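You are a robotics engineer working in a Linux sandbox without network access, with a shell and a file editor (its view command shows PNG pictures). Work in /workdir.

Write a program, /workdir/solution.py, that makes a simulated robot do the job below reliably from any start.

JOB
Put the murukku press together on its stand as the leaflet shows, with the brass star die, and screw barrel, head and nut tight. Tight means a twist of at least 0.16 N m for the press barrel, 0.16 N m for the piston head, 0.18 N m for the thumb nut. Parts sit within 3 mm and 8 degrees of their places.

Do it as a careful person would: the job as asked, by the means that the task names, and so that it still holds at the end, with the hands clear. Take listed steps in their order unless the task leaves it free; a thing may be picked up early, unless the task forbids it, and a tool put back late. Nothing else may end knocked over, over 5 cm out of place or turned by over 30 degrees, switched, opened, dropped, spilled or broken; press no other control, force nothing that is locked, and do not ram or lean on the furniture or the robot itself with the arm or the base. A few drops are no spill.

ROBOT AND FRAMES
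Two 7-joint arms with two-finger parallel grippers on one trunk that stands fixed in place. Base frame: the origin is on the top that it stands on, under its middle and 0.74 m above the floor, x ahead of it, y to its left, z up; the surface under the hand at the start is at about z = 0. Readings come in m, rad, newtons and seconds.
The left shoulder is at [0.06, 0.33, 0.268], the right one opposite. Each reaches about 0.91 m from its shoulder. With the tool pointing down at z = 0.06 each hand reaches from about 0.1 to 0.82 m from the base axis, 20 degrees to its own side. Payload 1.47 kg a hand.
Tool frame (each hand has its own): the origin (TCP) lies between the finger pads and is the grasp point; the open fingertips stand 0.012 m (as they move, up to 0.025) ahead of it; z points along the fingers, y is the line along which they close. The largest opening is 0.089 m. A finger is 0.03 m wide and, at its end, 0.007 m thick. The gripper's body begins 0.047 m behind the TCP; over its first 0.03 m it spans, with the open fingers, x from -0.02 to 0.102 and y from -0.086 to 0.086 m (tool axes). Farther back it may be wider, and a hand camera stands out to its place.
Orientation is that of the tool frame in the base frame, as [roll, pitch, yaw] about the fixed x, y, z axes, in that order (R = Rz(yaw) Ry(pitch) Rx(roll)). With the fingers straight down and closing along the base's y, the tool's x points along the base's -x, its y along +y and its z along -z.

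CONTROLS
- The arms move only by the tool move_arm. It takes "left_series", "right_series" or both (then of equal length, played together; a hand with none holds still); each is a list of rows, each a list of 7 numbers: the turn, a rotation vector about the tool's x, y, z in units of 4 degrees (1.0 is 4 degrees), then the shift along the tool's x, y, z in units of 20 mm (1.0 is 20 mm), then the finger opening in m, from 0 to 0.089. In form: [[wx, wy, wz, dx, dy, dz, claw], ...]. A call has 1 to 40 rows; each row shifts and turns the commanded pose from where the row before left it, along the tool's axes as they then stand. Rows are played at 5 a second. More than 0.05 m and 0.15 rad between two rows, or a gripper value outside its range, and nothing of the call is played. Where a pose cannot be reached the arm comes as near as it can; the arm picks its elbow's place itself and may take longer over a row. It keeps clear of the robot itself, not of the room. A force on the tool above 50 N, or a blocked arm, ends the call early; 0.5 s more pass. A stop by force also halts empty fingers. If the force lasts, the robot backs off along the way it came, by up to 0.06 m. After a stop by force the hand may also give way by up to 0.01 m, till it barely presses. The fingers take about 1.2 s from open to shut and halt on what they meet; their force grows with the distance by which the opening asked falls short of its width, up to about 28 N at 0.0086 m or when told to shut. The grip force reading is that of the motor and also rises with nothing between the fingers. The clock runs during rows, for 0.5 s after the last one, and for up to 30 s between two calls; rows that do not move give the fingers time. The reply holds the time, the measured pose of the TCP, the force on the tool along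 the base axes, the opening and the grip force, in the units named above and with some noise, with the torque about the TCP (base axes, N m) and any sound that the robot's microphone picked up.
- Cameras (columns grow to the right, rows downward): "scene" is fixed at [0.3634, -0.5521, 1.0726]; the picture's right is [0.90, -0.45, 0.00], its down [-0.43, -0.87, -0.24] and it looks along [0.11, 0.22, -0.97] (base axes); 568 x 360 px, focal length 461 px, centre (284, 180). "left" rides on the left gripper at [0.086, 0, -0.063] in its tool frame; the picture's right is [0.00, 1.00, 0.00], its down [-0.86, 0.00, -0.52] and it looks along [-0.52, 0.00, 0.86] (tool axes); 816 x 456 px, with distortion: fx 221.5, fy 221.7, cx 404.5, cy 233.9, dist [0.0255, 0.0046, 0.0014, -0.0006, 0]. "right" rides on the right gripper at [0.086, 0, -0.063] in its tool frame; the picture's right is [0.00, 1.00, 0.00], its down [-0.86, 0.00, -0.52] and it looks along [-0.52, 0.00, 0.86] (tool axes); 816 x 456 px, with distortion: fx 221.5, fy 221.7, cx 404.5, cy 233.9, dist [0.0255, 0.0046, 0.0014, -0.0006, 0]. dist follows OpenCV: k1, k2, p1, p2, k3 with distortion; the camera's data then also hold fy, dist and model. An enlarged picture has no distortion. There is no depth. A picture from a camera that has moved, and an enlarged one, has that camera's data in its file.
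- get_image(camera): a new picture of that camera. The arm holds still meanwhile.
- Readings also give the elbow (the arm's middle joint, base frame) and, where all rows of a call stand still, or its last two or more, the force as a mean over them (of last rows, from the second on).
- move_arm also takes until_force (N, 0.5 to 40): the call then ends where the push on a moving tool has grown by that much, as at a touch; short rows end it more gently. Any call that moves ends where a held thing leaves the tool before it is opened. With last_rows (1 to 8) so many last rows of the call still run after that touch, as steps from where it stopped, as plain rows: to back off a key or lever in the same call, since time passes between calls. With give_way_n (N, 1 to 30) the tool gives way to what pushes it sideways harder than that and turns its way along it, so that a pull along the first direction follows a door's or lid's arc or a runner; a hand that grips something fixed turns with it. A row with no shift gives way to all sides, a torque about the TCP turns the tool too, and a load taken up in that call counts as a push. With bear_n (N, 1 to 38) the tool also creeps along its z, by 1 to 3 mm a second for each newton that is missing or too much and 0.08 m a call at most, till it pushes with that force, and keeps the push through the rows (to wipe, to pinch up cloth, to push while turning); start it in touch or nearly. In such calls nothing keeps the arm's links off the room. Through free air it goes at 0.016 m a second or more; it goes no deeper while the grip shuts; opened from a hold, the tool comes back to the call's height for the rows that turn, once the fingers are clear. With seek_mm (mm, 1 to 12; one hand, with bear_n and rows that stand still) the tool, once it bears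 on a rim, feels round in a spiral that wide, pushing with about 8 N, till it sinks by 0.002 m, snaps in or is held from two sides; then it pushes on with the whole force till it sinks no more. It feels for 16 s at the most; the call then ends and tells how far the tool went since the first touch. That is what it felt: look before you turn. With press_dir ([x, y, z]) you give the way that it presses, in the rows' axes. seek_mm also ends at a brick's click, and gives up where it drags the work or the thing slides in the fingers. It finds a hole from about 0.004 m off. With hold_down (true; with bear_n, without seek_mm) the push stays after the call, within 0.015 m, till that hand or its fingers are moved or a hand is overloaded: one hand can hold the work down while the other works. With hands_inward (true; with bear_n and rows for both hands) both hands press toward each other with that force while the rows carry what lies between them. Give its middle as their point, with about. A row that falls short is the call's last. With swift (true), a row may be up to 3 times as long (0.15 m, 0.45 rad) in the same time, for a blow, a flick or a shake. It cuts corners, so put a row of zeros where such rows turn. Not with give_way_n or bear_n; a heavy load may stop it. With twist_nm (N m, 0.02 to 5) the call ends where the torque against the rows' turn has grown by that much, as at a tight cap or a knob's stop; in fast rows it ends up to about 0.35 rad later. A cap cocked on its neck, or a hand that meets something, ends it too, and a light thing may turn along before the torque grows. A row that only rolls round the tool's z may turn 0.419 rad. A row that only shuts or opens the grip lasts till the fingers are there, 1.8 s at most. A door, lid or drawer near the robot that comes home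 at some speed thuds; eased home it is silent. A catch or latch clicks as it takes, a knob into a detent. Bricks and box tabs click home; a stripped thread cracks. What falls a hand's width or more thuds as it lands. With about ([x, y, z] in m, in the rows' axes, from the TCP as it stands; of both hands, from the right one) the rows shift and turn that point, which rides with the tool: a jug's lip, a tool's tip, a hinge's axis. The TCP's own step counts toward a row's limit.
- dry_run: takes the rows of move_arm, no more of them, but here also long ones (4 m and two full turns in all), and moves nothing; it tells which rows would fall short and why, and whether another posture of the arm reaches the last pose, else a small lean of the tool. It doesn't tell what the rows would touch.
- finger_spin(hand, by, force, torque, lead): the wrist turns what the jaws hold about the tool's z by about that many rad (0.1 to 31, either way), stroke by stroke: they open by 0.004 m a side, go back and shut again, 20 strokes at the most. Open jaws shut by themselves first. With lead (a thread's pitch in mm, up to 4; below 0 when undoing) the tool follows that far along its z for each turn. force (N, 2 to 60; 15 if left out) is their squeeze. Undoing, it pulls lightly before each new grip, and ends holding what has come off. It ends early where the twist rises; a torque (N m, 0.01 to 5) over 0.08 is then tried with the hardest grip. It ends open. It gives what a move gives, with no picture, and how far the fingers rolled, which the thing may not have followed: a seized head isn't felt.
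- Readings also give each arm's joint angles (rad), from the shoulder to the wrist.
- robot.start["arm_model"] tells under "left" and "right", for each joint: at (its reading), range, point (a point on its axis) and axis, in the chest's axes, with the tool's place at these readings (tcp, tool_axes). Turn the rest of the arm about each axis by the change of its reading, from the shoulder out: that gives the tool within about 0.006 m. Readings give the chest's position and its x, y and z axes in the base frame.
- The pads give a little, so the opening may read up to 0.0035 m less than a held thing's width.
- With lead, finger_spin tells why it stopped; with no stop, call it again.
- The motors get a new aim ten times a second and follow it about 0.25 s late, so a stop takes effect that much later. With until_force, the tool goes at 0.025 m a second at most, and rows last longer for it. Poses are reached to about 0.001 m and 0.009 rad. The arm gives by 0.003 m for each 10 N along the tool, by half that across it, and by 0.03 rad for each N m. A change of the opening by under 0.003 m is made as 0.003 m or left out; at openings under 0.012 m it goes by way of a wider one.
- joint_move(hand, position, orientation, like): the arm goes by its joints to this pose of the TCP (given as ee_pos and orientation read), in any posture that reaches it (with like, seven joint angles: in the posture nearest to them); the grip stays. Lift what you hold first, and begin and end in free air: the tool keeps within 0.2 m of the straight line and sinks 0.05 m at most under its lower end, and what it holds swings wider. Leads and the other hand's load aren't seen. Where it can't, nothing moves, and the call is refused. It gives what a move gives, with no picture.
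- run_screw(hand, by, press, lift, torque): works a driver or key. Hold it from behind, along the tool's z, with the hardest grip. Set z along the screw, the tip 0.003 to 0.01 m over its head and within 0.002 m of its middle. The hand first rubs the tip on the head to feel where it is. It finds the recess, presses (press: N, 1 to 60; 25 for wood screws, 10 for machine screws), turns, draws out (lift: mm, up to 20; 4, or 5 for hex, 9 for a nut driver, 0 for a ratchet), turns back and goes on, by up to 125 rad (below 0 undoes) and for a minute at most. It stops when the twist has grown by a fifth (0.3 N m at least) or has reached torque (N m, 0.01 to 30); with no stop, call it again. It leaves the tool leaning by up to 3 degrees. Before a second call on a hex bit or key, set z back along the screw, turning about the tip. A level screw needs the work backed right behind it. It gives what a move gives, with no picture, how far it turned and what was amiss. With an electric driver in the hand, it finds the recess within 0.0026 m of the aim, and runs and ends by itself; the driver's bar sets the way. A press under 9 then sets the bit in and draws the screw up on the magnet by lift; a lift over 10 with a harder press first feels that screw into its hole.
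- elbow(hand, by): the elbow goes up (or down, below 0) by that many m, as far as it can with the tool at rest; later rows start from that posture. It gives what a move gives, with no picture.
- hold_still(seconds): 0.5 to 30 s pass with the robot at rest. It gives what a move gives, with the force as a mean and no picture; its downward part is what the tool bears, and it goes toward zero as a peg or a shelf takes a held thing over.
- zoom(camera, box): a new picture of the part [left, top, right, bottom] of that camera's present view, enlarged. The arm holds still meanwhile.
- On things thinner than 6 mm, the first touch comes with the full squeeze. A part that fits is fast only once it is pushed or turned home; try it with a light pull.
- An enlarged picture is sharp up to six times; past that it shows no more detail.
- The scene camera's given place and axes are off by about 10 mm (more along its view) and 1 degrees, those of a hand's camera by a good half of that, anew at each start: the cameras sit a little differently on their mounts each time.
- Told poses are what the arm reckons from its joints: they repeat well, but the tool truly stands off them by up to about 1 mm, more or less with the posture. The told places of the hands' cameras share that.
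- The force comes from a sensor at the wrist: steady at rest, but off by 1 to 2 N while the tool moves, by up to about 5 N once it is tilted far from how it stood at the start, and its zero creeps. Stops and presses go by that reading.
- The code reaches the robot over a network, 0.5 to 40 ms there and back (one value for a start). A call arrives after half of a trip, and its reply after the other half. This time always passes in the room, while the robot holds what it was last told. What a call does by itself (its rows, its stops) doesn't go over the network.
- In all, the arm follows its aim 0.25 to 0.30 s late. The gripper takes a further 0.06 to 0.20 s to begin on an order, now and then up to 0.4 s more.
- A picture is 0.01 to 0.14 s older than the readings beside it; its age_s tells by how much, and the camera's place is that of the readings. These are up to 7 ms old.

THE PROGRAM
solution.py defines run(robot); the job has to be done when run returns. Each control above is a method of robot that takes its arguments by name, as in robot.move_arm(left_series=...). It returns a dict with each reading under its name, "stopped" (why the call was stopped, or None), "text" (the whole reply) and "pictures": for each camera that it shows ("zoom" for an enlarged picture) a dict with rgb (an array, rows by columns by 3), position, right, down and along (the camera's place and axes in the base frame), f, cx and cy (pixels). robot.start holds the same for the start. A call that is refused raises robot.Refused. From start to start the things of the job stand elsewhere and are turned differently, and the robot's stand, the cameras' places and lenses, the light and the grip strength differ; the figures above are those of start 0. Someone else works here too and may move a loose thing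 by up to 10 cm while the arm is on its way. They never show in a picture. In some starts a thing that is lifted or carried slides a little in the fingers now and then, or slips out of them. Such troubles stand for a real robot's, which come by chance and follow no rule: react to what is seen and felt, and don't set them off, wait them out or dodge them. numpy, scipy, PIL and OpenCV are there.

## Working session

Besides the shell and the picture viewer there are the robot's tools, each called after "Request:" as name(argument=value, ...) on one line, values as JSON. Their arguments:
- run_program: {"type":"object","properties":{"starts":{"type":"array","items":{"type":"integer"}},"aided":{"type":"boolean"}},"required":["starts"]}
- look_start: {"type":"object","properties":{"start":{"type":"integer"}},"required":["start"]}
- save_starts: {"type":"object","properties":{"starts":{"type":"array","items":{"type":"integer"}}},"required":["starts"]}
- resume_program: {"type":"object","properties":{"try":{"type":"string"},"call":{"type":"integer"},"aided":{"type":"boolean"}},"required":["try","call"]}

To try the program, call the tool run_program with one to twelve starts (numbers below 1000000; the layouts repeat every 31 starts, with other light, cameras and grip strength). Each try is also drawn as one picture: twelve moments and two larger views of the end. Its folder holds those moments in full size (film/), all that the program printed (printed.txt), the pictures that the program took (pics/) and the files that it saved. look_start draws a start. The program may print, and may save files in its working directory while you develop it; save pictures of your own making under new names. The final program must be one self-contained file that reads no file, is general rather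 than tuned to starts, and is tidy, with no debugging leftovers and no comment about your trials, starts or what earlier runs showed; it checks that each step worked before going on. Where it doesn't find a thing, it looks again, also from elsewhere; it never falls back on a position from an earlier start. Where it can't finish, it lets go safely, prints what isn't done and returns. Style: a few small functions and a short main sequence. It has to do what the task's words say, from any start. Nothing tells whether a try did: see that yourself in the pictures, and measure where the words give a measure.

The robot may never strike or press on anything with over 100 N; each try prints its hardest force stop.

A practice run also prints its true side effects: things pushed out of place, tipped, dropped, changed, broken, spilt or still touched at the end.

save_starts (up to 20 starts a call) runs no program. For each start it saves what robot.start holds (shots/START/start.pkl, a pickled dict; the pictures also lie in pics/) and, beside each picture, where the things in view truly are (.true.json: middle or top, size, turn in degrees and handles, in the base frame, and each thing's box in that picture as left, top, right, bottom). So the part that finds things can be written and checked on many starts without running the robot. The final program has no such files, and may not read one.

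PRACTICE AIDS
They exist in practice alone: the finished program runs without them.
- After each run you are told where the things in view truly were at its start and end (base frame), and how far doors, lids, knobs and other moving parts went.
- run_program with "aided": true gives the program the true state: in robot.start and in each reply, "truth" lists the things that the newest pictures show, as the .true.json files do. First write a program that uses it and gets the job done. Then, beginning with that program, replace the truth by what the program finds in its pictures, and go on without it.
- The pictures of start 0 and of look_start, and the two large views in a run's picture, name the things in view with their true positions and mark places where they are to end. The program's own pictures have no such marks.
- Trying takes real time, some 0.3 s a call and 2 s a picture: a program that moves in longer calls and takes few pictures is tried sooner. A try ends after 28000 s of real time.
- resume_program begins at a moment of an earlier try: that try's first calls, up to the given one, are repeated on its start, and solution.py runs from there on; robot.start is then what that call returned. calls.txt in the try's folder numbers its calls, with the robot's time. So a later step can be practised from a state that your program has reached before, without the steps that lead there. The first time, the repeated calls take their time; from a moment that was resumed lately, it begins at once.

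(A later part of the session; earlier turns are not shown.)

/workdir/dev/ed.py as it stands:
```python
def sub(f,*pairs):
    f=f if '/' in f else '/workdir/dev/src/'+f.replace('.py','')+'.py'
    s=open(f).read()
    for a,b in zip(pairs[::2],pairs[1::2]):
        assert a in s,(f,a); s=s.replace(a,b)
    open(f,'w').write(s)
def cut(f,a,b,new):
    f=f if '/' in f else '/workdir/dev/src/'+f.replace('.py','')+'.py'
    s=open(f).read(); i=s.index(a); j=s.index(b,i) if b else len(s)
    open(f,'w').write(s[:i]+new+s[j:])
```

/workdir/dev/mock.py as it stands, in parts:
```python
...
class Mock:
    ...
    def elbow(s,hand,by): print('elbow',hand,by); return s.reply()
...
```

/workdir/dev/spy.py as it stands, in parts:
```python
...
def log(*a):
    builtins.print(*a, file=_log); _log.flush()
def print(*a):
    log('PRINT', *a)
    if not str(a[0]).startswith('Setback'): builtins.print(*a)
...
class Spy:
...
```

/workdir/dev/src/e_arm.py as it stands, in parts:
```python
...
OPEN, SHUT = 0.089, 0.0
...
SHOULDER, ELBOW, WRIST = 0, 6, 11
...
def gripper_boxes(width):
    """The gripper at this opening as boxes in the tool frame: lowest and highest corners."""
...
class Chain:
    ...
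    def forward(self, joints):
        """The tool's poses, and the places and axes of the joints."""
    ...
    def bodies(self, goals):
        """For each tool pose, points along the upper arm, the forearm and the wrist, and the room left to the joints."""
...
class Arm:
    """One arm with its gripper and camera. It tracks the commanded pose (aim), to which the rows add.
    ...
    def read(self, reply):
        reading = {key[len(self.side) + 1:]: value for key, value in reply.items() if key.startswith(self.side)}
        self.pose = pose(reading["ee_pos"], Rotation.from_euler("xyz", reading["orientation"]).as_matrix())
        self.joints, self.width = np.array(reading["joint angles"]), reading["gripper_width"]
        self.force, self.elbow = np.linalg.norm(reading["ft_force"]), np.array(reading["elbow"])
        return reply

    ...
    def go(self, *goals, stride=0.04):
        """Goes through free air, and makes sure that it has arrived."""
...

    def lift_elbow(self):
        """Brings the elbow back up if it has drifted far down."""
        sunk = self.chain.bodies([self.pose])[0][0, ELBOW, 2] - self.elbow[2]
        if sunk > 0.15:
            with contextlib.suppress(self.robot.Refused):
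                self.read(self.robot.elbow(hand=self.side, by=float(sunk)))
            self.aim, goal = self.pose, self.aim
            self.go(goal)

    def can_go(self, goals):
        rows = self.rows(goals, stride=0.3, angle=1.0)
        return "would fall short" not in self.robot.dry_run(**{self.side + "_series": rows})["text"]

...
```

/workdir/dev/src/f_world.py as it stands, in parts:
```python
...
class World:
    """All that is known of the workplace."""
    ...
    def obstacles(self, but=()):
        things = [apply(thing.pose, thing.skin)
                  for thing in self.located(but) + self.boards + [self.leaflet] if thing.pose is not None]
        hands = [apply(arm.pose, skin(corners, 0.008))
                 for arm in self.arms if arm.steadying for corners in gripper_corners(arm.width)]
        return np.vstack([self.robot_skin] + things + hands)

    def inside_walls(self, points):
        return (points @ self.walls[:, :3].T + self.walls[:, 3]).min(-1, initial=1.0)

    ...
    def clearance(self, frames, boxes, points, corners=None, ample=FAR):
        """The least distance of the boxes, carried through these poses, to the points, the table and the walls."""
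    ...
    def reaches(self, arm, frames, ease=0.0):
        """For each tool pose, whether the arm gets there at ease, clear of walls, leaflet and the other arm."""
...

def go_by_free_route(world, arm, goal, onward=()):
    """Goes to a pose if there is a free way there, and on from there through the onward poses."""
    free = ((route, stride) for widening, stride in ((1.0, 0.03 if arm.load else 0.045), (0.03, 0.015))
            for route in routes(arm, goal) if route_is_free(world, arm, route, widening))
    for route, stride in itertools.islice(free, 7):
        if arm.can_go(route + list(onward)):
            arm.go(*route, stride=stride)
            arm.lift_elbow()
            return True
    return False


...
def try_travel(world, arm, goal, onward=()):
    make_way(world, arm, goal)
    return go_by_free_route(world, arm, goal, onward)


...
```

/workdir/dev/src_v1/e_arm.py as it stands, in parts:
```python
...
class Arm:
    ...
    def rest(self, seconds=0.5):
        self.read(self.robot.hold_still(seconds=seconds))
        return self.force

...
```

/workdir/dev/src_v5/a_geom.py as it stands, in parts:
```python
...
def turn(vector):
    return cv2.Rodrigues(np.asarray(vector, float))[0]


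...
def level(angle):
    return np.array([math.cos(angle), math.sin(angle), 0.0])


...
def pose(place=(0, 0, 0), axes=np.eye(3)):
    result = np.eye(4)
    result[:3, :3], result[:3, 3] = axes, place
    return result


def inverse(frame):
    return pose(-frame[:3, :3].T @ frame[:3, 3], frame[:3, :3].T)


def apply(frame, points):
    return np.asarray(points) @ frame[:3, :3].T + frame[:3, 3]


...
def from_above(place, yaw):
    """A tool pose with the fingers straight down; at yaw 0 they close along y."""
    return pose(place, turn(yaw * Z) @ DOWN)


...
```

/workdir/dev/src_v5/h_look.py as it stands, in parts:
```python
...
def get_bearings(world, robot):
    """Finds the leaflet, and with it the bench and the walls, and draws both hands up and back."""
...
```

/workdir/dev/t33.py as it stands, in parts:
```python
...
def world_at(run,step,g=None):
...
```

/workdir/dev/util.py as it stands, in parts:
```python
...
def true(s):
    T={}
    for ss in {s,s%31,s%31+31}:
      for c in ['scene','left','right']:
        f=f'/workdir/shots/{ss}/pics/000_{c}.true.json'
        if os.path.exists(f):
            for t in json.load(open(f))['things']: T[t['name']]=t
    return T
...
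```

Request:
run_program(starts=[82,51,76,65,70,90,60,66], aided=true)

```text
start 82: the program ran to its end; ended at 1758 s after 962 calls; force stops 0; side effects: none; picture: runs/041_start82/film.png
truly, at the start (base frame, m): press stand middle [0.314, 0.121, 0.011], turned 150.0 degrees; die ring middle [0.515, 0.338, 0.02], turned 141.0 degrees; star die middle [0.519, 0.425, 0.022], turned -163.0 degrees; crank middle [0.13, -0.085, 0.035], turned -144.0 degrees; washer middle [0.081, -0.067, 0.023], turned -135.0 degrees; press barrel middle [0.629, 0.342, 0.037], turned -21.0 degrees; piston head middle [0.264, -0.068, 0.04], turned -153.0 degrees; thumb nut middle [0.126, -0.183, 0.019], turned -105.0 degrees; murukku press leaflet middle [0.534, -0.01, 0.133], turned -135.0 degrees; ribbon die middle [0.443, 0.401, 0.022], turned -163.0 degrees; die board middle [0.534, 0.377, 0.011], turned -163.0 degrees; sev die middle [0.596, 0.449, 0.022], turned -163.0 degrees; crank board middle [0.162, -0.064, 0.011], turned -135.0 degrees
truly, at the end (base frame, m): press stand middle [0.332, 0.117, 0.011], turned 134.0 degrees; die ring middle [0.332, 0.117, 0.025], turned 159.0 degrees; crank middle [0.301, 0.109, 0.165], turned -165.0 degrees; washer middle [0.333, 0.116, 0.155], turned 133.0 degrees; press barrel middle [0.332, 0.117, 0.07], turned 8.0 degrees; piston head middle [0.332, 0.117, 0.1], turned -73.0 degrees; thumb nut middle [0.332, 0.117, 0.164], turned -14.0 degrees
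The press is put together and tight.

start 51: the program ran to its end; ended at 1418 s after 750 calls; force stops 0; side effects: none; picture: runs/041_start51/film.png
truly, at the start (base frame, m): press stand middle [0.314, 0.121, 0.011], turned 150.0 degrees; die ring middle [0.515, 0.338, 0.02], turned 141.0 degrees; star die middle [0.519, 0.425, 0.022], turned -163.0 degrees; crank middle [0.13, -0.084, 0.035], turned -144.0 degrees; washer middle [0.081, -0.066, 0.023], turned -135.0 degrees; press barrel middle [0.629, 0.342, 0.037], turned -21.0 degrees; piston head middle [0.264, -0.068, 0.04], turned -153.0 degrees; thumb nut middle [0.127, -0.183, 0.019], turned -105.0 degrees; murukku press leaflet middle [0.534, -0.01, 0.133], turned -135.0 degrees; ribbon die middle [0.443, 0.401, 0.022], turned -163.0 degrees; die board middle [0.534, 0.378, 0.011], turned -163.0 degrees; sev die middle [0.596, 0.449, 0.022], turned -163.0 degrees; crank board middle [0.162, -0.063, 0.011], turned -135.0 degrees
truly, at the end (base frame, m): press stand middle [0.329, 0.118, 0.011], turned 136.0 degrees; die ring middle [0.328, 0.117, 0.025], turned -157.0 degrees; crank middle [0.298, 0.107, 0.165], turned -162.0 degrees; washer middle [0.329, 0.116, 0.155], turned -70.0 degrees; press barrel middle [0.328, 0.117, 0.07], turned 128.0 degrees; piston head middle [0.328, 0.117, 0.1], turned -70.0 degrees; thumb nut middle [0.328, 0.117, 0.164], turned -15.0 degrees
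The press is put together and tight.

start 76: the program ran to its end; ended at 2525 s after 1497 calls; force stops 0; side effects: none; picture: runs/041_start76/film.png
truly, at the start (base frame, m): press stand middle [0.2, -0.046, 0.011], turned -175.0 degrees; die ring middle [0.285, 0.203, 0.018], turned -47.0 degrees; star die middle [0.193, 0.331, 0.022], turned -87.0 degrees; crank middle [0.366, -0.402, 0.035], turned 120.0 degrees; washer middle [0.228, -0.364, 0.023], turned -92.0 degrees; press barrel middle [0.3, 0.414, 0.037], turned -124.0 degrees; piston head middle [0.363, -0.229, 0.038], turned 96.0 degrees; thumb nut middle [0.292, -0.432, 0.007], turned -91.0 degrees; murukku press leaflet middle [0.518, 0.097, 0.133], turned -84.0 degrees; crank board middle [0.285, -0.305, 0.011], turned -92.0 degrees; ribbon die middle [0.197, 0.251, 0.022], turned -87.0 degrees
truly, at the end (base frame, m): press stand middle [0.207, -0.069, 0.011], turned 164.0 degrees; die ring middle [0.206, -0.069, 0.025], turned -174.0 degrees; crank middle [0.204, -0.037, 0.165], turned 92.0 degrees; washer middle [0.205, -0.069, 0.155], turned 155.0 degrees; press barrel middle [0.206, -0.069, 0.07], turned 178.0 degrees; piston head middle [0.206, -0.069, 0.1], turned 94.0 degrees; thumb nut middle [0.206, -0.069, 0.164], turned 82.0 degrees
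The press is put together and tight.

start 65: the program ran to its end; ended at 1493 s after 820 calls; force stops 0; side effects: none; picture: runs/041_start65/film.png
truly, at the start (base frame, m): press stand middle [0.329, 0.222, 0.011], turned -137.0 degrees; die ring middle [0.457, 0.6, 0.016], turned -116.0 degrees; star die middle [0.315, 0.47, 0.022], turned -90.0 degrees; crank middle [0.32, -0.065, 0.035], turned 167.0 degrees; washer middle [0.245, -0.113, 0.023], turned -105.0 degrees; press barrel middle [0.39, 0.484, 0.037], turned 56.0 degrees; piston head middle [0.346, -0.183, 0.038], turned -122.0 degrees; thumb nut middle [0.317, -0.274, 0.007], turned -52.0 degrees; murukku press leaflet middle [0.58, 0.221, 0.133], turned -90.0 degrees; die board middle [0.365, 0.47, 0.011], turned -90.0 degrees; ribbon die middle [0.315, 0.39, 0.022], turned -90.0 degrees; sev die middle [0.315, 0.55, 0.022], turned -90.0 degrees; crank board middle [0.314, -0.07, 0.011], turned -105.0 degrees
truly, at the end (base frame, m): press stand middle [0.34, 0.226, 0.011], turned -147.0 degrees; die ring middle [0.341, 0.228, 0.025], turned -15.0 degrees; crank middle [0.365, 0.207, 0.165], turned -41.0 degrees; washer middle [0.34, 0.228, 0.155], turned -115.0 degrees; press barrel middle [0.341, 0.228, 0.07], turned 114.0 degrees; piston head middle [0.341, 0.228, 0.1], turned 140.0 degrees; thumb nut middle [0.341, 0.228, 0.164], turned 154.0 degrees
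The press is put together and tight.

start 70: the program ran to its end; ended at 1342 s after 787 calls; force stops 0; side effects: none; picture: runs/041_start70/film.png
truly, at the start (base frame, m): press stand middle [0.431, -0.338, 0.011], turned -15.0 degrees; die ring middle [0.201, 0.046, 0.02], turned 147.0 degrees; star die middle [0.19, -0.11, 0.022], turned -52.0 degrees; crank middle [0.834, -0.521, 0.031], turned -36.0 degrees; washer middle [0.705, -0.559, 0.023], turned -40.0 degrees; press barrel middle [0.379, -0.144, 0.034], turned -60.0 degrees; piston head middle [0.653, -0.407, 0.04], turned 29.0 degrees; thumb nut middle [0.644, -0.486, 0.019], turned 131.0 degrees; murukku press leaflet middle [0.597, -0.044, 0.133], turned -42.0 degrees; ribbon die middle [0.239, -0.173, 0.022], turned -52.0 degrees; die board middle [0.229, -0.079, 0.011], turned -52.0 degrees; sev die middle [0.14, -0.047, 0.022], turned -52.0 degrees; crank board middle [0.694, -0.479, 0.011], turned -40.0 degrees
truly, at the end (base frame, m): press stand middle [0.452, -0.328, 0.011], turned -28.0 degrees; die ring middle [0.453, -0.327, 0.025], turned -75.0 degrees; crank middle [0.834, -0.521, 0.031], turned -36.0 degrees; washer middle [0.705, -0.559, 0.023], turned -40.0 degrees; press barrel middle [0.453, -0.327, 0.07], turned -41.0 degrees; piston head middle [0.453, -0.327, 0.1], turned -23.0 degrees; thumb nut middle [0.644, -0.486, 0.019], turned 131.0 degrees
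Not done: head screwed on, crank on the square, washer on the stud, nut screwed on

start 90: the program ran to its end; ended at 1560 s after 991 calls; force stops 0; side effects: none; picture: runs/041_start90/film.png
truly, at the start (base frame, m): press stand middle [0.416, -0.15, 0.011], turned -102.0 degrees; die ring middle [0.297, 0.003, 0.02], turned -178.0 degrees; star die middle [0.152, 0.039, 0.022], turned -53.0 degrees; crank middle [0.741, -0.429, 0.023], turned -155.0 degrees; washer middle [0.636, -0.41, 0.023], turned -45.0 degrees; press barrel middle [0.265, 0.115, 0.037], turned -125.0 degrees; piston head middle [0.591, -0.251, 0.04], turned 43.0 degrees; thumb nut middle [0.645, -0.331, 0.019], turned -148.0 degrees; murukku press leaflet middle [0.57, 0.046, 0.133], turned -44.0 degrees; ribbon die middle [0.2, -0.025, 0.022], turned -53.0 degrees; crank board middle [0.633, -0.329, 0.011], turned -45.0 degrees; die board middle [0.192, 0.069, 0.011], turned -53.0 degrees
truly, at the end (base frame, m): press stand middle [0.425, -0.166, 0.011], turned -116.0 degrees; die ring middle [0.425, -0.167, 0.025], turned -103.0 degrees; star die middle [0.425, -0.167, 0.021], turned 30.0 degrees; crank middle [0.741, -0.429, 0.023], turned -155.0 degrees; washer middle [0.636, -0.41, 0.023], turned -45.0 degrees; press barrel middle [0.425, -0.167, 0.07], turned 122.0 degrees; piston head middle [0.591, -0.251, 0.04], turned 43.0 degrees; thumb nut middle [0.645, -0.331, 0.019], turned -148.0 degrees
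Not done: barrel screwed in, head screwed on, crank on the square, washer on the stud, nut screwed on

start 60: the program ran to its end; ended at 1320 s after 769 calls; force stops 0; side effects: none; picture: runs/041_start60/film.png
truly, at the start (base frame, m): press stand middle [0.477, -0.246, 0.011], turned 73.0 degrees; die ring middle [0.402, -0.016, 0.018], turned -40.0 degrees; star die middle [0.23, 0.0, 0.022], turned -46.0 degrees; crank middle [0.656, -0.312, 0.035], turned 54.0 degrees; washer middle [0.711, -0.483, 0.023], turned -34.0 degrees; press barrel middle [0.297, 0.135, 0.037], turned -123.0 degrees; piston head middle [0.708, -0.376, 0.04], turned -135.0 degrees; thumb nut middle [0.822, -0.398, 0.019], turned 170.0 degrees; murukku press leaflet middle [0.676, -0.051, 0.133], turned -47.0 degrees; ribbon die middle [0.285, -0.057, 0.022], turned -46.0 degrees; die board middle [0.266, 0.035, 0.011], turned -46.0 degrees; sev die middle [0.174, 0.058, 0.022], turned -46.0 degrees
truly, at the end (base frame, m): press stand middle [0.496, -0.23, 0.011], turned 56.0 degrees; die ring middle [0.497, -0.227, 0.027], turned -139.0 degrees; crank middle [0.656, -0.312, 0.035], turned 54.0 degrees; washer middle [0.711, -0.483, 0.023], turned -34.0 degrees; press barrel middle [0.496, -0.23, 0.072], turned -153.0 degrees; piston head middle [0.495, -0.231, 0.102], turned -142.0 degrees; thumb nut middle [0.822, -0.398, 0.019], turned 170.0 degrees
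Not done: head screwed on, crank on the square, washer on the stud, nut screwed on

start 66: the program ran to its end; ended at 1672 s after 924 calls; force stops 0; side effects: none; picture: runs/041_start66/film.png
truly, at the start (base frame, m): press stand middle [0.188, 0.013, 0.011], turned 161.0 degrees; die ring middle [0.304, 0.222, 0.02], turned 103.0 degrees; star die middle [0.217, 0.343, 0.022], turned -94.0 degrees; crank middle [0.245, -0.198, 0.035], turned 75.0 degrees; washer middle [0.239, -0.34, 0.023], turned -91.0 degrees; press barrel middle [0.297, 0.42, 0.037], turned -82.0 degrees; piston head middle [0.317, -0.304, 0.04], turned 148.0 degrees; thumb nut middle [0.309, -0.402, 0.01], turned -40.0 degrees; murukku press leaflet middle [0.542, 0.029, 0.133], turned -93.0 degrees; crank board middle [0.295, -0.281, 0.011], turned -91.0 degrees; ribbon die middle [0.212, 0.263, 0.022], turned -94.0 degrees; die board middle [0.267, 0.339, 0.011], turned -94.0 degrees
truly, at the end (base frame, m): press stand middle [0.193, 0.008, 0.011], turned 151.0 degrees; die ring middle [0.194, 0.009, 0.025], turned 162.0 degrees; crank middle [0.218, -0.013, 0.165], turned -42.0 degrees; washer middle [0.194, 0.01, 0.155], turned -141.0 degrees; press barrel middle [0.194, 0.009, 0.07], turned -101.0 degrees; piston head middle [0.194, 0.009, 0.1], turned -130.0 degrees; thumb nut middle [0.194, 0.009, 0.164], turned 52.0 degrees
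The press is put together and tight.
```

```bash
cd /workdir; for r in runs/041_*; do echo $r; grep -e '^PROBE' -e '^ONCE 0.3' $r/log.txt | cut -c1-200 | head -12;  grep '^PRINT Setb' $r/log.txt | cut -c16-120 | uniq -c; grep -c ' elbow ' $r/log.txt; grep -i -c -e 'crack' -e leant $r/log.txt; done
```

```text
runs/041_start51
PROBE running barrel ['0.06 fz13', '0.06 fz12']
PROBE palm ['0.29/0.19 fz16', '0.28/0.21 fz14', '0.29/0.22 fz14']
PROBE running head ['-0.01 fz15', '0.00 fz13']
PROBE palm ['0.29/0.21 fz14', '0.30/0.22 fz15', '0.26/0.18 fz13']
PROBE palm ['0.32/0.22 fz14', '0.39/0.22 fz14', '0.37/0.25 fz13']
PROBE palm ['0.44/0.28 fz13']
ONCE 0.32 {} (False, 0.6995957145940461)
PROBE nut (False, 0.6995957145940461) ['0.01/0.01 n1 c0', '0.18/0.16 n3 c2', '0.26/0.17 n7 c3', '0.23/0.18 n8 c3']
      2 the left arm has met something.
0
0
runs/041_start60
PROBE running barrel ['0.03 fz10', '0.03 fz10']
PROBE palm ['0.28/0.19 fz14', '0.24/0.16 fz12', '0.28/0.20 fz14']
PROBE running head ['0.00 fz16', '-0.01 fz14']
PROBE palm ['0.25/0.18 fz13', '0.26/0.19 fz14', '0.33/0.22 fz14']
PROBE palm ['0.40/0.07 fz16', '0.26/0.06 fz14', '0.27/0.07 fz14']
PROBE palm ['0.28/0.15 fz10', '0.39/0.03 fz13', '0.26/0.05 fz15']
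PROBE palm ['0.33/0.15 fz17', '0.32/0.17 fz13', '0.50/0.32 fz15']
PROBE palm ['0.36/0.18 fz14', '0.28/0.02 fz12', '0.54/0.35 fz13']
PROBE palm ['0.41/0.23 fz14']
PROBE palm ['0.34/0.24 fz14', '0.35/0.24 fz14', '0.38/0.24 fz14']
      1 the right arm was stopped: stopped in row 5 (right hand): the held thing left the tool; the commanded pos
      7 the right arm has met something.
1
0
runs/041_start65
PROBE running barrel ['0.02 fz12', '0.02 fz10']
PROBE palm ['0.28/0.20 fz13', '0.31/0.21 fz16', '0.48/0.34 fz16']
PROBE palm ['0.28/0.20 fz12', '0.30/0.19 fz12', '0.29/0.17 fz14']
PROBE running head ['0.02 fz14', '0.02 fz14']
PROBE palm ['0.30/0.17 fz14', '0.27/0.16 fz15', '0.36/0.20 fz14']
PROBE palm ['0.35/0.14 fz16', '0.47/0.30 fz14']
ONCE 0.32 {} (True, 0.46619449019234516)
PROBE nut (True, 0.46619449019234516) ['0.21/0.14 n3 c2', '0.16/0.15 n3 c2', '0.07/0.06 n3 c1', '0.16/0.16 n3 c1']
      1 the left arm has met something.
      1 the right arm has met something.
      1 the fingers have missed the nut.
      1 the right arm was stopped: stopped in row 27 (right hand): the arm was blocked (forearm on something outs
1
1
runs/041_start66
PROBE running barrel ['0.08 fz13', '0.08 fz12']
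PROBE palm ['0.27/0.20 fz14', '0.26/0.19 fz15', '0.27/0.17 fz14']
PROBE running head ['0.01 fz12', '0.03 fz12']
PROBE palm ['0.16/0.09 fz12', '0.24/0.15 fz14', '0.28/0.19 fz15']
PROBE palm ['0.31/0.24 fz12', '0.36/0.21 fz14', '0.29/0.25 fz12']
PROBE palm ['0.28/0.16 fz14', '0.36/0.25 fz13', '0.28/0.17 fz13']
PROBE palm ['0.28/0.13 fz12', '0.27/0.19 fz12', '0.27/0.19 fz13']
PROBE palm ['0.34/0.22 fz12', '0.41/0.24 fz16']
ONCE 0.32 {} (True, 0.3402036732051037)
PROBE nut (True, 0.3402036732051037) ['0.15/0.12 n1 c1', '0.04/0.04 n1 c1', '0.22/0.13 n2 c1', '0.28/0.17 n7 c2']
      1 the right arm was stopped: stopped in row 4 (right hand): the held thing left the tool; the commanded pos
      4 the left arm has met something.
      1 the right arm was stopped: stopped in row 1 (right hand): the held thing left the tool; the commanded pos
0
0
runs/041_start70
PROBE running barrel ['0.01 fz12', '0.01 fz13']
PROBE palm ['0.31/0.20 fz14', '0.32/0.22 fz13', '0.40/0.25 fz13']
PROBE palm ['0.21/0.12 fz12', '0.27/0.20 fz14', '0.12/0.09 fz14']
PROBE running head ['-0.01 fz13', '0.00 fz15']
PROBE palm ['0.28/0.21 fz12', '0.26/0.19 fz14', '0.32/0.24 fz14']
PROBE palm ['0.26/0.16 fz13', '0.31/0.18 fz13', '0.25/0.15 fz14']
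PROBE palm ['0.37/0.18 fz13', '0.53/0.28 fz15']
PROBE palm ['0.28/0.18 fz13', '0.48/0.29 fz14']
PROBE palm ['0.45/0.24 fz12']
PROBE palm ['0.52/0.26 fz14']
PROBE palm ['0.30/0.14 fz14', '0.48/0.27 fz13']
      8 the right arm has met something.
0
0
runs/041_start76
PROBE running barrel ['0.02 fz14', '0.02 fz12']
PROBE palm ['0.28/0.19 fz12', '0.24/0.19 fz12', '0.26/0.19 fz13']
PROBE palm ['0.34/0.22 fz11', '0.37/0.26 fz13', '0.34/0.25 fz12']
PROBE palm ['0.37/0.22 fz14', '0.45/0.34 fz14']
PROBE palm ['0.25/0.18 fz11', '0.23/0.18 fz11', '0.33/0.24 fz14']
PROBE palm ['0.28/0.15 fz11', '0.42/0.28 fz14']
PROBE running head ['0.03 fz15', '0.04 fz15']
PROBE palm ['0.46/0.25 fz14']
PROBE palm ['0.34/0.21 fz15', '0.52/0.35 fz15']
PROBE palm ['0.39/0.19 fz14', '0.39/0.21 fz14', '0.37/0.22 fz14']
PROBE palm ['0.34/0.23 fz12', '0.35/0.25 fz12', '0.35/0.22 fz13']
PROBE palm ['0.38/0.24 fz14', '0.45/0.37 fz14']
      1 the right arm has met something.
      2 the left arm has met something.
      1 the barrel does not run down its thread.
      7 the left arm has met something.
      1 the head does not run down its thread.
      4 the left arm has met something.
0
0
runs/041_start82
PROBE running barrel ['0.05 fz9', '0.06 fz12']
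PROBE palm ['0.32/0.19 fz13', '0.32/0.13 fz12', '0.34/0.17 fz15']
PROBE running head ['0.00 fz13', '0.01 fz11']
PROBE palm ['0.23/0.17 fz13', '0.23/0.15 fz12', '0.30/0.21 fz14']
PROBE palm ['0.39/0.19 fz13', '0.36/0.20 fz13', '0.35/0.21 fz12']
PROBE palm ['0.41/0.27 fz14']
PROBE palm ['0.44/0.25 fz13']
PROBE palm ['0.36/0.20 fz15', '0.47/0.28 fz14']
PROBE palm ['0.44/0.20 fz13']
PROBE palm ['0.30/0.15 fz13', '0.47/0.32 fz14']
ONCE 0.32 {} (True, 0.5763951023931955)
PROBE nut (True, 0.5763951023931955) ['0.20/0.18 n4 c2', '0.15/0.11 n5 c2', '0.03/0.00 n6 c3', '-0.06/-0.07 n5 c3']
      6 the left arm has met something.
1
0
runs/041_start90
PROBE running barrel ['0.02 fz12', '0.04 fz12']
PROBE palm ['0.25/0.15 fz15', '0.28/0.21 fz14', '0.44/0.28 fz14']
PROBE palm ['0.38/0.21 fz13', '0.43/0.21 fz15']
PROBE palm ['0.47/0.27 fz14']
PROBE palm ['0.39/0.24 fz14', '0.40/0.22 fz14', '0.35/0.18 fz13']
PROBE palm ['0.36/0.26 fz14', '0.30/0.14 fz13', '0.36/0.22 fz14']
PROBE palm ['0.45/0.30 fz14']
PROBE palm ['0.31/0.20 fz13', '0.26/0.19 fz12', '0.36/0.22 fz14']
PROBE palm ['0.42/0.27 fz13']
PROBE palm ['0.48/0.25 fz13']
PROBE palm ['0.39/0.29 fz13', '0.38/0.27 fz15', '0.41/0.26 fz14']
      1 the barrel has been moved.
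      1 the left arm was stopped: stopped in row 4 (left hand): the held thing left the tool; the commanded pose 
      1 the right arm has met something.
      2 the barrel does not run down its thread.
      1 the left arm has met something.
      1 the barrel does not run down its thread.
      4 the left arm has met something.
      1 the barrel does not run down its thread.
      2 the left arm has met something.
      1 the barrel does not run down its thread.
      2 the left arm has met something.
0
0
```

```bash
cd /workdir; n=$(grep -n 'PROBE palm' runs/041_start70/log.txt | head -1 | cut -d: -f1); sed -n "$((n-3)),$((n+8))p" runs/041_start70/log.txt | cut -c1-260; echo; n=$(grep -n 'leant' runs/041_start65/log.txt | head -1 | cut -d: -f1); sed -n "$((n-14)),$((n+14))p" runs/041_start65/log.txt | grep -v -e zoom | cut -c1-300; grep -h -B1 -A1 ' elbow ' runs/041_*/log.txt | cut -c1-420
```

```text
  #248 hold_s r {'seconds': 0.5} t=487 p=[ 0.4331 -0.3371  0.0732] tilt=0.3 yaw=-38 f=[-2.2  1.9 13.2] tq=[-0.34  0.05  0.17] w=0.0543 g=27 q=[ 0.6 -0.  -0.7  2.6 -0.1  0.6 -2.4] 
  #249 move_a r {'n': 2, 'bear_n': 14, 'hold_down': True} t=488 p=[ 0.4333 -0.3369  0.0732] tilt=0.3 yaw=-43 f=[-2.9  3.  12.9] tq=[-0.22  0.02  0.35] w=0.0543 g=27 q=[ 0.6 -0.  -0.7  2.6 -0.1  0.6 -2.4] 
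  #250 hold_s r {'seconds': 0.5} t=489 p=[ 0.4334 -0.337   0.0732] tilt=0.3 yaw=-43 f=[-4.3  1.9 15.9] tq=[-0.29  0.04  0.2 ] w=0.0543 g=26 q=[ 0.6 -0.  -0.7  2.6 -0.   0.6 -2.4] 
PROBE palm ['0.31/0.20 fz14', '0.32/0.22 fz13', '0.40/0.25 fz13']
  #251 move_a r {'n': 1} t=490 p=[ 0.433  -0.3368  0.0715] tilt=0.1 yaw=-43 f=[-0.5  2.9  9.6] tq=[0.05 0.04 0.1 ] w=0.0583 g=0 q=[ 0.6 -0.  -0.7  2.6 -0.   0.6 -2.4] 
  #252 move_a r {'n': 1} t=491 p=[ 0.4326 -0.3374  0.0718] tilt=0.3 yaw=-44 f=[2.9 3.5 8.5] tq=[0.   0.06 0.01] w=0.0583 g=0 q=[ 0.6 -0.  -0.7  2.6 -0.   0.6 -2.4] 
  #253 move_a r {'n': 1} t=492 p=[ 0.4325 -0.3375  0.0718] tilt=0.3 yaw=-44 f=[3.1 3.2 8.2] tq=[ 0.01  0.09 -0.01] w=0.0583 g=0 q=[ 0.6 -0.  -0.7  2.6 -0.   0.6 -2.4] 
  #254 move_a r {'n': 4} t=493 p=[ 0.4301 -0.3394  0.1476] tilt=0.4 yaw=-44 f=[-0.3 -0.4  0.1] tq=[ 0.05 -0.03 -0.01] w=0.0583 g=0 q=[ 0.6 -0.3 -0.6  2.5 -0.2  0.8 -2.3] 
  #255 move_a r {'n': 1} t=494 p=[ 0.4325 -0.3361  0.1515] tilt=0.2 yaw=-44 f=[ 0.1 -0.5  0.2] tq=[0.07 0.03 0.  ] w=0.0583 g=0 q=[ 0.6 -0.3 -0.6  2.5 -0.2  0.9 -2.2] 
< TROUBLE in tighten_under_palm barrel : the right arm has met something
PRINT Setback: the right arm has met something.
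> recover

  #602 move_a r {'n': 14, 'until_force': 6} t=1086 p=[ 0.3175 -0.2735  0.0281] tilt=0.2 yaw=-163 f=[-0.1  0.4  0.1] tq=[-0.05  0.   -0.02] w=0.0422 g=0 q=[ 0.8 -0.3 -0.7  3.  -0.5  0.4  0.2] 
  #603 move_a r {'n': 1} t=1087 p=[ 0.3175 -0.2734  0.028 ] tilt=0.1 yaw=-163 f=[-0.1  0.4  0.2] tq=[-0.06 -0.01 -0.02] w=0.0000 g=20 q=[ 0.8 -0.3 -0.7  3.  -0.5  0.4  0.2] 
  #604 move_a r {'n': 1} t=1088 p=[ 0.3175 -0.2734  0.028 ] tilt=0.2 yaw=-163 f=[-0.1  0.4  0.1] tq=[-0.05 -0.01 -0.02] w=0.0422 g=0 q=[ 0.8 -0.3 -0.7  3.  -0.5  0.4  0.2] 
  #605 move_a r {'n': 5} t=1090 p=[ 0.3167 -0.2739  0.0981] tilt=0.2 yaw=-163 f=[-0.1  0.3  0.3] tq=[-0.03 -0.01 -0.03] w=0.0422 g=0 q=[ 0.8 -0.6 -0.6  2.9 -0.5  0.8  0.3] 
< TROUBLE in pick nut : the fingers have missed the nut
PRINT Setback: the fingers have missed the nut.
> recover
  #606 move_a r {'n': 1} t=1090 p=[ 0.317  -0.2739  0.0979] tilt=0.3 yaw=-163 f=[-0.1  0.3  0.3] tq=[-0.04  0.   -0.03] w=0.0422 g=0 q=[ 0.8 -0.6 -0.6  2.9 -0.5  0.8  0.3] 
  #607 move_a r {'n': 4} t=1092 p=[ 0.3178 -0.2737  0.148 ] tilt=0.3 yaw=-163 f=[0.  0.3 0.1] tq=[-0.04  0.01 -0.03] w=0.0422 g=0 q=[ 0.7 -0.7 -0.5  2.8 -0.4  1.   0.3] 
  = choose_plan nut right True
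> inspect nut right
> calibrate right
  #609 move_a r {'n': 6} t=1095 p=[ 0.3176 -0.2737  0.14  ] tilt=0.2 yaw=180 f=[0.  0.4 0.5] tq=[-0.04  0.01 -0.03] w=0.0889 g=0 q=[ 0.7 -0.7 -0.5  2.8 -0.4  1.   0.5] 
  #612 move_a r {'n': 32} t=1102 p=[ 0.3197 -0.2785  0.1396] tilt=0.3 yaw=-47 f=[-0.1  0.3  0.3] tq=[-0.05 -0.01 -0.02] w=0.0889 g=0 q=[ 1.1 -0.9 -0.9  2.8 -0.7  1.2 -1.5] the right forearm leant on something, up to 99 N | hardest press of base, trunk or arm so far: 94 N | stops so far: 1 | stopped 
< TROUBLE in inspect nut : the right arm was stopped: stopped in row 27 (right hand): the arm was blocked (forearm on something outside); the commanded pose is now the measured one
PRINT Setback: the right arm was stopped: stopped in row 27 (right hand): the arm was blocked (forearm on something outside); the commanded pose is now the measured one.
> recover
  #613 move_a r {'n': 1} t=1103 p=[ 0.3197 -0.2785  0.1396] tilt=0.3 yaw=-47 f=[-0.2  0.5  0.3] tq=[-0.07 -0.02 -0.03] w=0.0889 g=0 q=[ 1.1 -0.9 -0.9  2.8 -0.7  1.2 -1.5] hardest press of base, trunk or arm so far: 94 N | stops so far: 1
  #614 move_a r {'n': 4} t=1104 p=[ 0.3192 -0.2784  0.1894] tilt=0.2 yaw=-47 f=[0.1 0.3 0.1] tq=[-0.04  0.02 -0.03] w=0.0889 g=0 q=[ 1.1 -1.  -0.8  2.7 -0.6  1.3 -1.5] hardest press of base, trunk or arm so far: 94 N | stops so far: 1
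  = choose_plan nut right True
> inspect nut right
> calibrate right
  #616 move_a r {'n': 8} t=1107 p=[ 0.3171 -0.2744  0.1398] tilt=0.1 yaw=-75 f=[-0.1  0.3  0.2] tq=[-0.03 -0.01 -0.02] w=0.0889 g=0 q=[ 1.  -0.8 -0.8  2.8 -0.6  1.1 -1.1] hardest press of base, trunk or arm so far: 94 N | stops so far: 1
  #619 move_a r {'n': 30} t=1114 p=[ 0.317  -0.274   0.1397] tilt=0.3 yaw=120 f=[-0.3  0.3  0.4] tq=[-0.05 -0.04 -0.03] w=0.0889 g=0 q=[ 0.4 -0.6 -0.2  2.9 -0.1  0.9  1.4] hardest press of base, trunk or arm so far: 94 N | stops so far: 1
  = identify nut True [ 0.268  -0.3105  0.007 ] tilt 0.0 true [0.268, -0.31, 0.007] tilt 0 yaw -52.0
  = inspect nut True [ 0.268  -0.3105  0.007 ] tilt 0.0 true [0.268, -0.31, 0.007] tilt 0 yaw -52.0
  #119 move_a r {'n': 32} t=266 p=[ 0.4784 -0.2462  0.1397] tilt=0.1 yaw=60 f=[ 0.   0.  -0.2] tq=[0.01 0.01 0.01] w=0.0889 g=0 q=[-1.5 -1.1  1.4  2.2  1.1  1.4  1.5] 
  #120 elbow r {'by': 0.1561} t=268 p=[ 0.4783 -0.2458  0.1398] tilt=0.4 yaw=60 f=[ 0.   0.2 -0.4] tq=[-0.02 -0.01  0.01] w=0.0889 g=0 q=[-1.3 -0.2  1.5  2.3  0.3  0.8  2.1] 
  #121 move_a r {'n': 1} t=269 p=[ 0.4783 -0.246   0.1398] tilt=0.2 yaw=60 f=[ 0.2  0.4 -0.4] tq=[-0.05  0.02  0.  ] w=0.0889 g=0 q=[-1.3 -0.2  1.5  2.3  0.3  0.9  2.1] 
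--
  #48 move_a l {'n': 14} t=119 p=[0.3407 0.5051 0.1023] tilt=40.7 yaw=163 f=[ 0.3  0.  -0.1] tq=[ 0.03  0.04 -0.06] w=0.0638 g=0 q=[ 0.3 -1.4 -1.6  2.8 -1.2  0.7 -0.5] 
  #49 elbow l {'by': 0.247} t=122 p=[0.3404 0.5054 0.1024] tilt=40.6 yaw=164 f=[ 0.1 -0.2  0. ] tq=[ 0.05  0.04 -0.03] w=0.0638 g=0 q=[-0.1 -0.4 -0.8  2.9  0.9  0.5 -1.9] 
  #50 move_a l {'n': 1} t=122 p=[0.3403 0.5055 0.1023] tilt=40.7 yaw=163 f=[ 0.2 -0.2  0.1] tq=[ 0.05  0.06 -0.02] w=0.0638 g=0 q=[-0.1 -0.4 -0.8  2.9  0.9  0.5 -1.9] 
--
  #13 move_a l {'n': 32} t=28 p=[0.4607 0.2412 0.2696] tilt=0.3 yaw=-45 f=[ 0.1 -0.1 -0.2] tq=[0.03 0.01 0.  ] w=0.0887 g=0 q=[ 1.5  1.3 -2.1  2.   1.1  1.9  1.7] 
  #14 elbow l {'by': 0.1976} t=30 p=[0.4608 0.2411 0.2699] tilt=0.1 yaw=-45 f=[-0.1  0.3 -0.1] tq=[-0.04 -0.02  0.01] w=0.0887 g=0 q=[ 2.6  0.3 -2.4  2.2  0.2  1.2  2.4] 
  #15 move_a l {'n': 1} t=30 p=[0.4607 0.2411 0.2699] tilt=0.1 yaw=-45 f=[-0.2  0.  -0.1] tq=[-0.01 -0.03  0.01] w=0.0887 g=0 q=[ 2.6  0.3 -2.4  2.2  0.2  1.2  2.4] 
```

```bash
cd /workdir/dev; cat > t50.py <<'E'
from t33 import *
g,w,r=world_at('041_start65',4); globals().update(g)
arm=w.arms[1]
print('shoulders',apply(inverse(w.leaflet.pose),[a.chain.shoulder for a in w.arms]))
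for q in ([1.1,-0.9,-0.9,2.8,-0.7,1.2,-1.5],[1.1,-1.,-0.8,2.7,-0.6,1.3,-1.5],[1.,-0.8,-0.8,2.8,-0.6,1.1,-1.1],[0.8,-0.6,-0.6,2.9,-0.5,0.8,0.3]):
    f,p,a=arm.chain.forward(np.array([q])); print(q,f[0,:3,3].round(3),'elbow',apply(inverse(w.leaflet.pose),p[0])[3].round(3), 'axis',(w.leaflet.pose[:3,:3].T@a[0,3]).round(2),'model',apply(inverse(w.leaflet.pose),arm.chain.bodies(f)[0][0,6]).round(3))
for s in range(31):
    T=true(s); L=T.get('murukku press leaflet')
    if L:
        F=pose(L['centre'][:2]+[0],turn(np.radians(L['yaw'])*Z)); print(s,apply(inverse(F),[(0.06,.33,0),(0.06,-.33,0)])[:,:2].round(2).tolist(),L['yaw'],end=' | ')
E
python t50.py; ls ../runs/041_start65/pics | head -20; ls ../runs/041_start65/film
```

```text
shoulders [[-0.1123 -0.5233  0.2679]
 [ 0.5477 -0.5236  0.2679]]
[1.1, -0.9, -0.9, 2.8, -0.7, 1.2, -1.5] [ 0.306 -0.281  0.132] elbow [ 0.753 -0.582  0.476] axis [-0.72 -0.33  0.61] model [ 0.571 -0.641  0.54 ]
[1.1, -1.0, -0.8, 2.7, -0.6, 1.3, -1.5] [ 0.32  -0.27   0.191] elbow [ 0.767 -0.593  0.457] axis [-0.66 -0.44  0.6 ] model [ 0.572 -0.667  0.528]
[1.0, -0.8, -0.8, 2.8, -0.6, 1.1, -1.1] [ 0.315 -0.275  0.136] elbow [ 0.723 -0.592  0.498] axis [-0.8  -0.32  0.51] model [ 0.572 -0.639  0.541]
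[0.8, -0.6, -0.6, 2.9, -0.5, 0.8, 0.3] [ 0.32  -0.261  0.102] elbow [ 0.661 -0.593  0.534] axis [-0.91 -0.27  0.32] model [ 0.575 -0.62   0.548]
0 [[-0.66, -0.11], [-0.22, -0.6]] -42.0 | 1 [[0.09, -0.63], [0.56, -0.16]] -135.0 | 2 [[-0.34, -0.48], [0.32, -0.47]] -91.0 | 3 [[-0.11, -0.52], [0.55, -0.52]] -90.0 | 4 [[-0.28, -0.5], [0.38, -0.46]] -93.0 | 5 [[-0.43, -0.48], [0.23, -0.46]] -92.0 | 6 [[-0.6, -0.14], [-0.13, -0.59]] -46.0 | 7 [[-0.69, -0.09], [-0.23, -0.56]] -44.0 | 8 [[-0.65, -0.08], [-0.21, -0.57]] -42.0 | 9 [[-0.33, -0.51], [0.33, -0.53]] -88.0 | 10 [[-0.29, -0.52], [0.38, -0.52]] -90.0 | 11 [[0.11, -0.58], [0.56, -0.1]] -137.0 | 12 [[-0.38, -0.57], [0.28, -0.59]] -89.0 | 13 [[-0.34, -0.44], [0.32, -0.43]] -91.0 | 14 [[-0.28, -0.43], [0.38, -0.5]] -84.0 | 15 [[-0.31, -0.47], [0.35, -0.49]] -89.0 | 16 [[-0.31, -0.48], [0.35, -0.49]] -89.0 | 17 [[-0.12, -0.54], [0.54, -0.5]] -93.0 | 18 [[-0.16, -0.53], [0.5, -0.52]] -91.0 | 19 [[-0.73, -0.14], [-0.26, -0.59]] -46.0 | 20 [[0.09, -0.58], [0.56, -0.11]] -135.0 | 21 [[-0.62, -0.13], [-0.15, -0.59]] -46.0 | 22 [[-0.38, -0.44], [0.28, -0.43]] -91.0 | 23 [[-0.4, -0.45], [0.26, -0.5]] -86.0 | 24 [[-0.05, -0.57], [0.61, -0.56]] -91.0 | 25 [[-0.3, -0.47], [0.36, -0.46]] -91.0 | 26 [[-0.7, -0.13], [-0.24, -0.6]] -44.0 | 27 [[-0.58, -0.16], [-0.11, -0.62]] -45.0 | 28 [[-0.56, -0.15], [-0.11, -0.62]] -44.0 | 29 [[-0.7, -0.19], [-0.22, -0.64]] -47.0 | 30 [[-0.67, -0.16], [-0.2, -0.63]] -45.0 | 000_left.json
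000_left.png
000_right.json
000_right.png
000_scene.json
000_scene.png
006_zoom.json
006_zoom.png
010_zoom.json
010_zoom.png
013_zoom.json
013_zoom.png
017_zoom.json
017_zoom.png
020_zoom.json
020_zoom.png
024_zoom.json
024_zoom.png
030_zoom.json
030_zoom.png
00_0s.png
01_50s.png
02_119s.png
03_178s.png
04_246s.png
05_357s.png
06_490s.png
07_685s.png
08_943s.png
09_1104s.png
10_1304s.png
11_1493s.png
```

View /workdir/runs/041_start65/film.png

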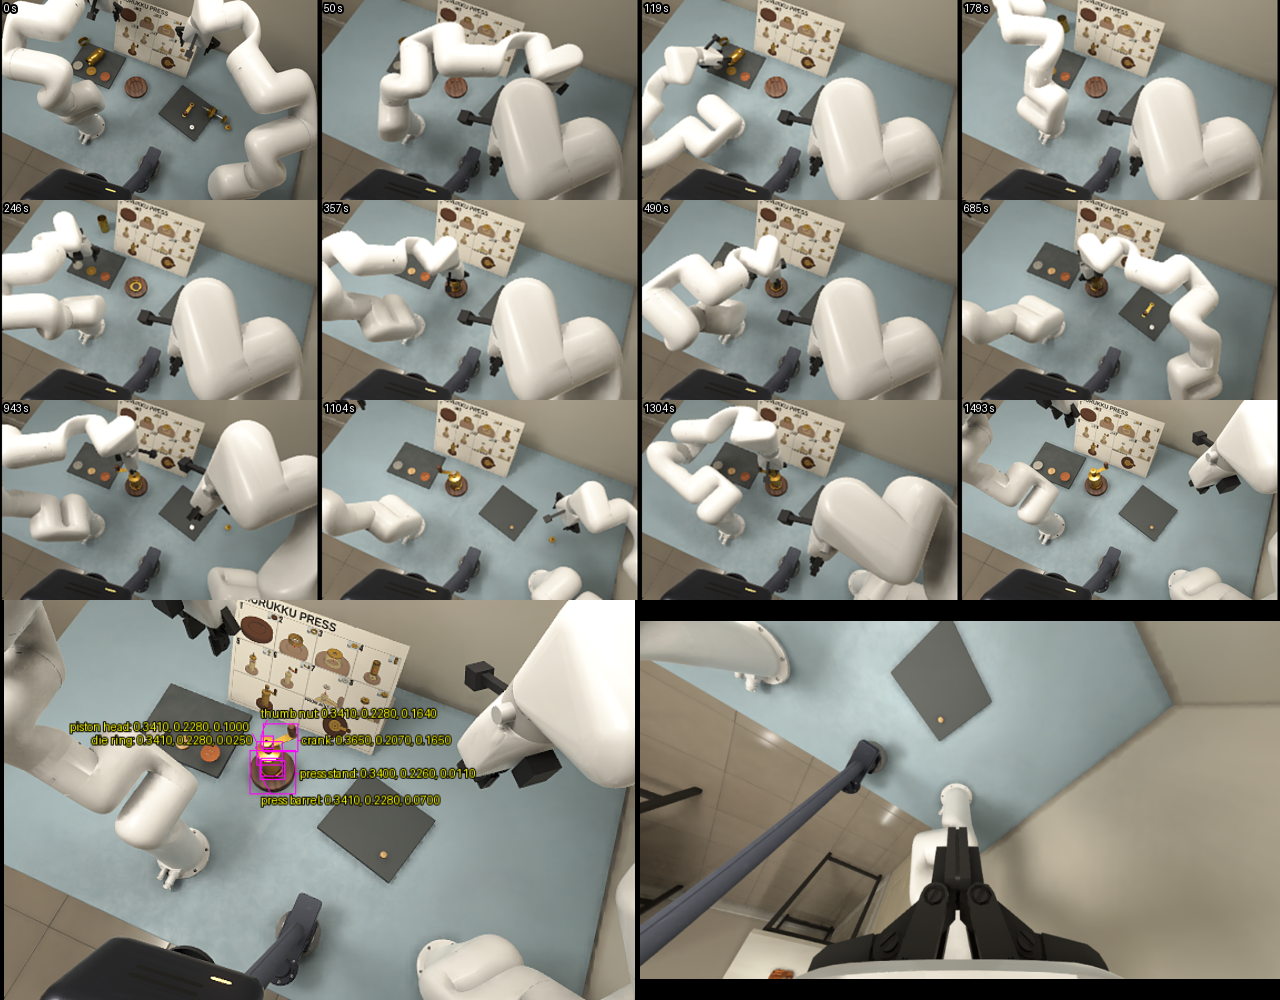

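```bash
cd /workdir; python - <<'E'
import sys; sys.path.insert(0,'dev')
from ed import *
cut('e_arm','    def lift_elbow(self):','    def can_go(self, goals):','''    def lift_elbow(self):
        """Swings the elbow up as far as it goes, with the tool at rest."""
        with contextlib.suppress(self.robot.Refused):
            self.read(self.robot.elbow(hand=self.side, by=0.3))
        self.aim, goal = self.pose, self.aim
        self.go(goal)

''')
sub('f_world','''def go_by_free_route(world, arm, goal, onward=()):
''','''def follow(world, arm, route, stride):
    """Goes along a route. The elbow drifts aside and down: near a wall the legs are short, to lift it in time."""
    while route:
        count = max(1, int((world.inside_walls(arm.elbow) - 0.06) / 0.04))
        if world.inside_walls(arm.chain.shoulder) > 0.4:
            count = len(route)
        arm.go(*route[:count], stride=stride)
        route, top = route[count:], arm.chain.bodies([arm.pose])[0][0, ELBOW]
        if top[2] - arm.elbow[2] > 0.15 or world.inside_walls(arm.elbow) < min(0.14, world.inside_walls(top) - 0.03):
            arm.lift_elbow()


def go_by_free_route(world, arm, goal, onward=()):
''')
sub('f_world','''            arm.go(*route, stride=stride)
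            arm.lift_elbow()
''','''            follow(world, arm, route, stride)
''')
E
grep -n 'def lift_elbow' -B3 -A12 dev/src/e_arm.py
cat > dev/x11.py <<'E'

def run(robot):
    robot = Spy(robot); world = World(robot); get_bearings(world, robot)
    arm = world.arms[1]; L = inverse(world.leaflet.pose)
    _play = Arm.play
    def play(self, rows, **o):
        r = _play(self, rows, **o); top = self.chain.bodies([self.pose])[0][0, ELBOW]
        log('ELB', len(rows), 'real', apply(L, self.elbow), 'top', apply(L, top), 'room %.3f' % world.inside_walls(self.elbow)); return r
    Arm.play = play
    rng = np.random.default_rng(1); arm = min(world.arms, key=lambda a: world.inside_walls(a.chain.shoulder))
    world.stack[0].pose = pose(apply(world.leaflet.pose, -0.28 * Y))
    done = 0
    while done < 25:
        place = arm.chain.shoulder * (1, 1, 0) + rng.uniform(0.2, 0.45) * level(rng.uniform(0, 6.3)) + rng.uniform(0.16, 0.3) * Z
        f = from_above(place, rng.uniform(0, 6.3))
        if world.reaches(arm, [f])[0] and world.clearance([f], gripper_boxes(OPEN), world.obstacles()) > 0.02:
            done += 1
            try: log('TRAVEL', try_travel(world, arm, f))
            except Trouble as e: log('TROUBLE', e); arm.aim = arm.pose
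E
python dev/build.py all spy.py x11.py
```

```text
173-        if miss > 4 * MM:
174-            raise NoRoom(f"the {self.side} arm fell short")
175-
176:    def lift_elbow(self):
177-        """Swings the elbow up as far as it goes, with the tool at rest."""
178-        with contextlib.suppress(self.robot.Refused):
179-            self.read(self.robot.elbow(hand=self.side, by=0.3))
180-        self.aim, goal = self.pose, self.aim
181-        self.go(goal)
182-
183-    def can_go(self, goals):
184-        rows = self.rows(goals, stride=0.3, angle=1.0)
185-        return "would fall short" not in self.robot.dry_run(**{self.side + "_series": rows})["text"]
186-
187-    def roll(self, angle, step=0.41, wait=0, **options):
188-        """Turns about the tool's z, clockwise as seen from behind; tells whether a twist has stopped it."""
2171 lines
```

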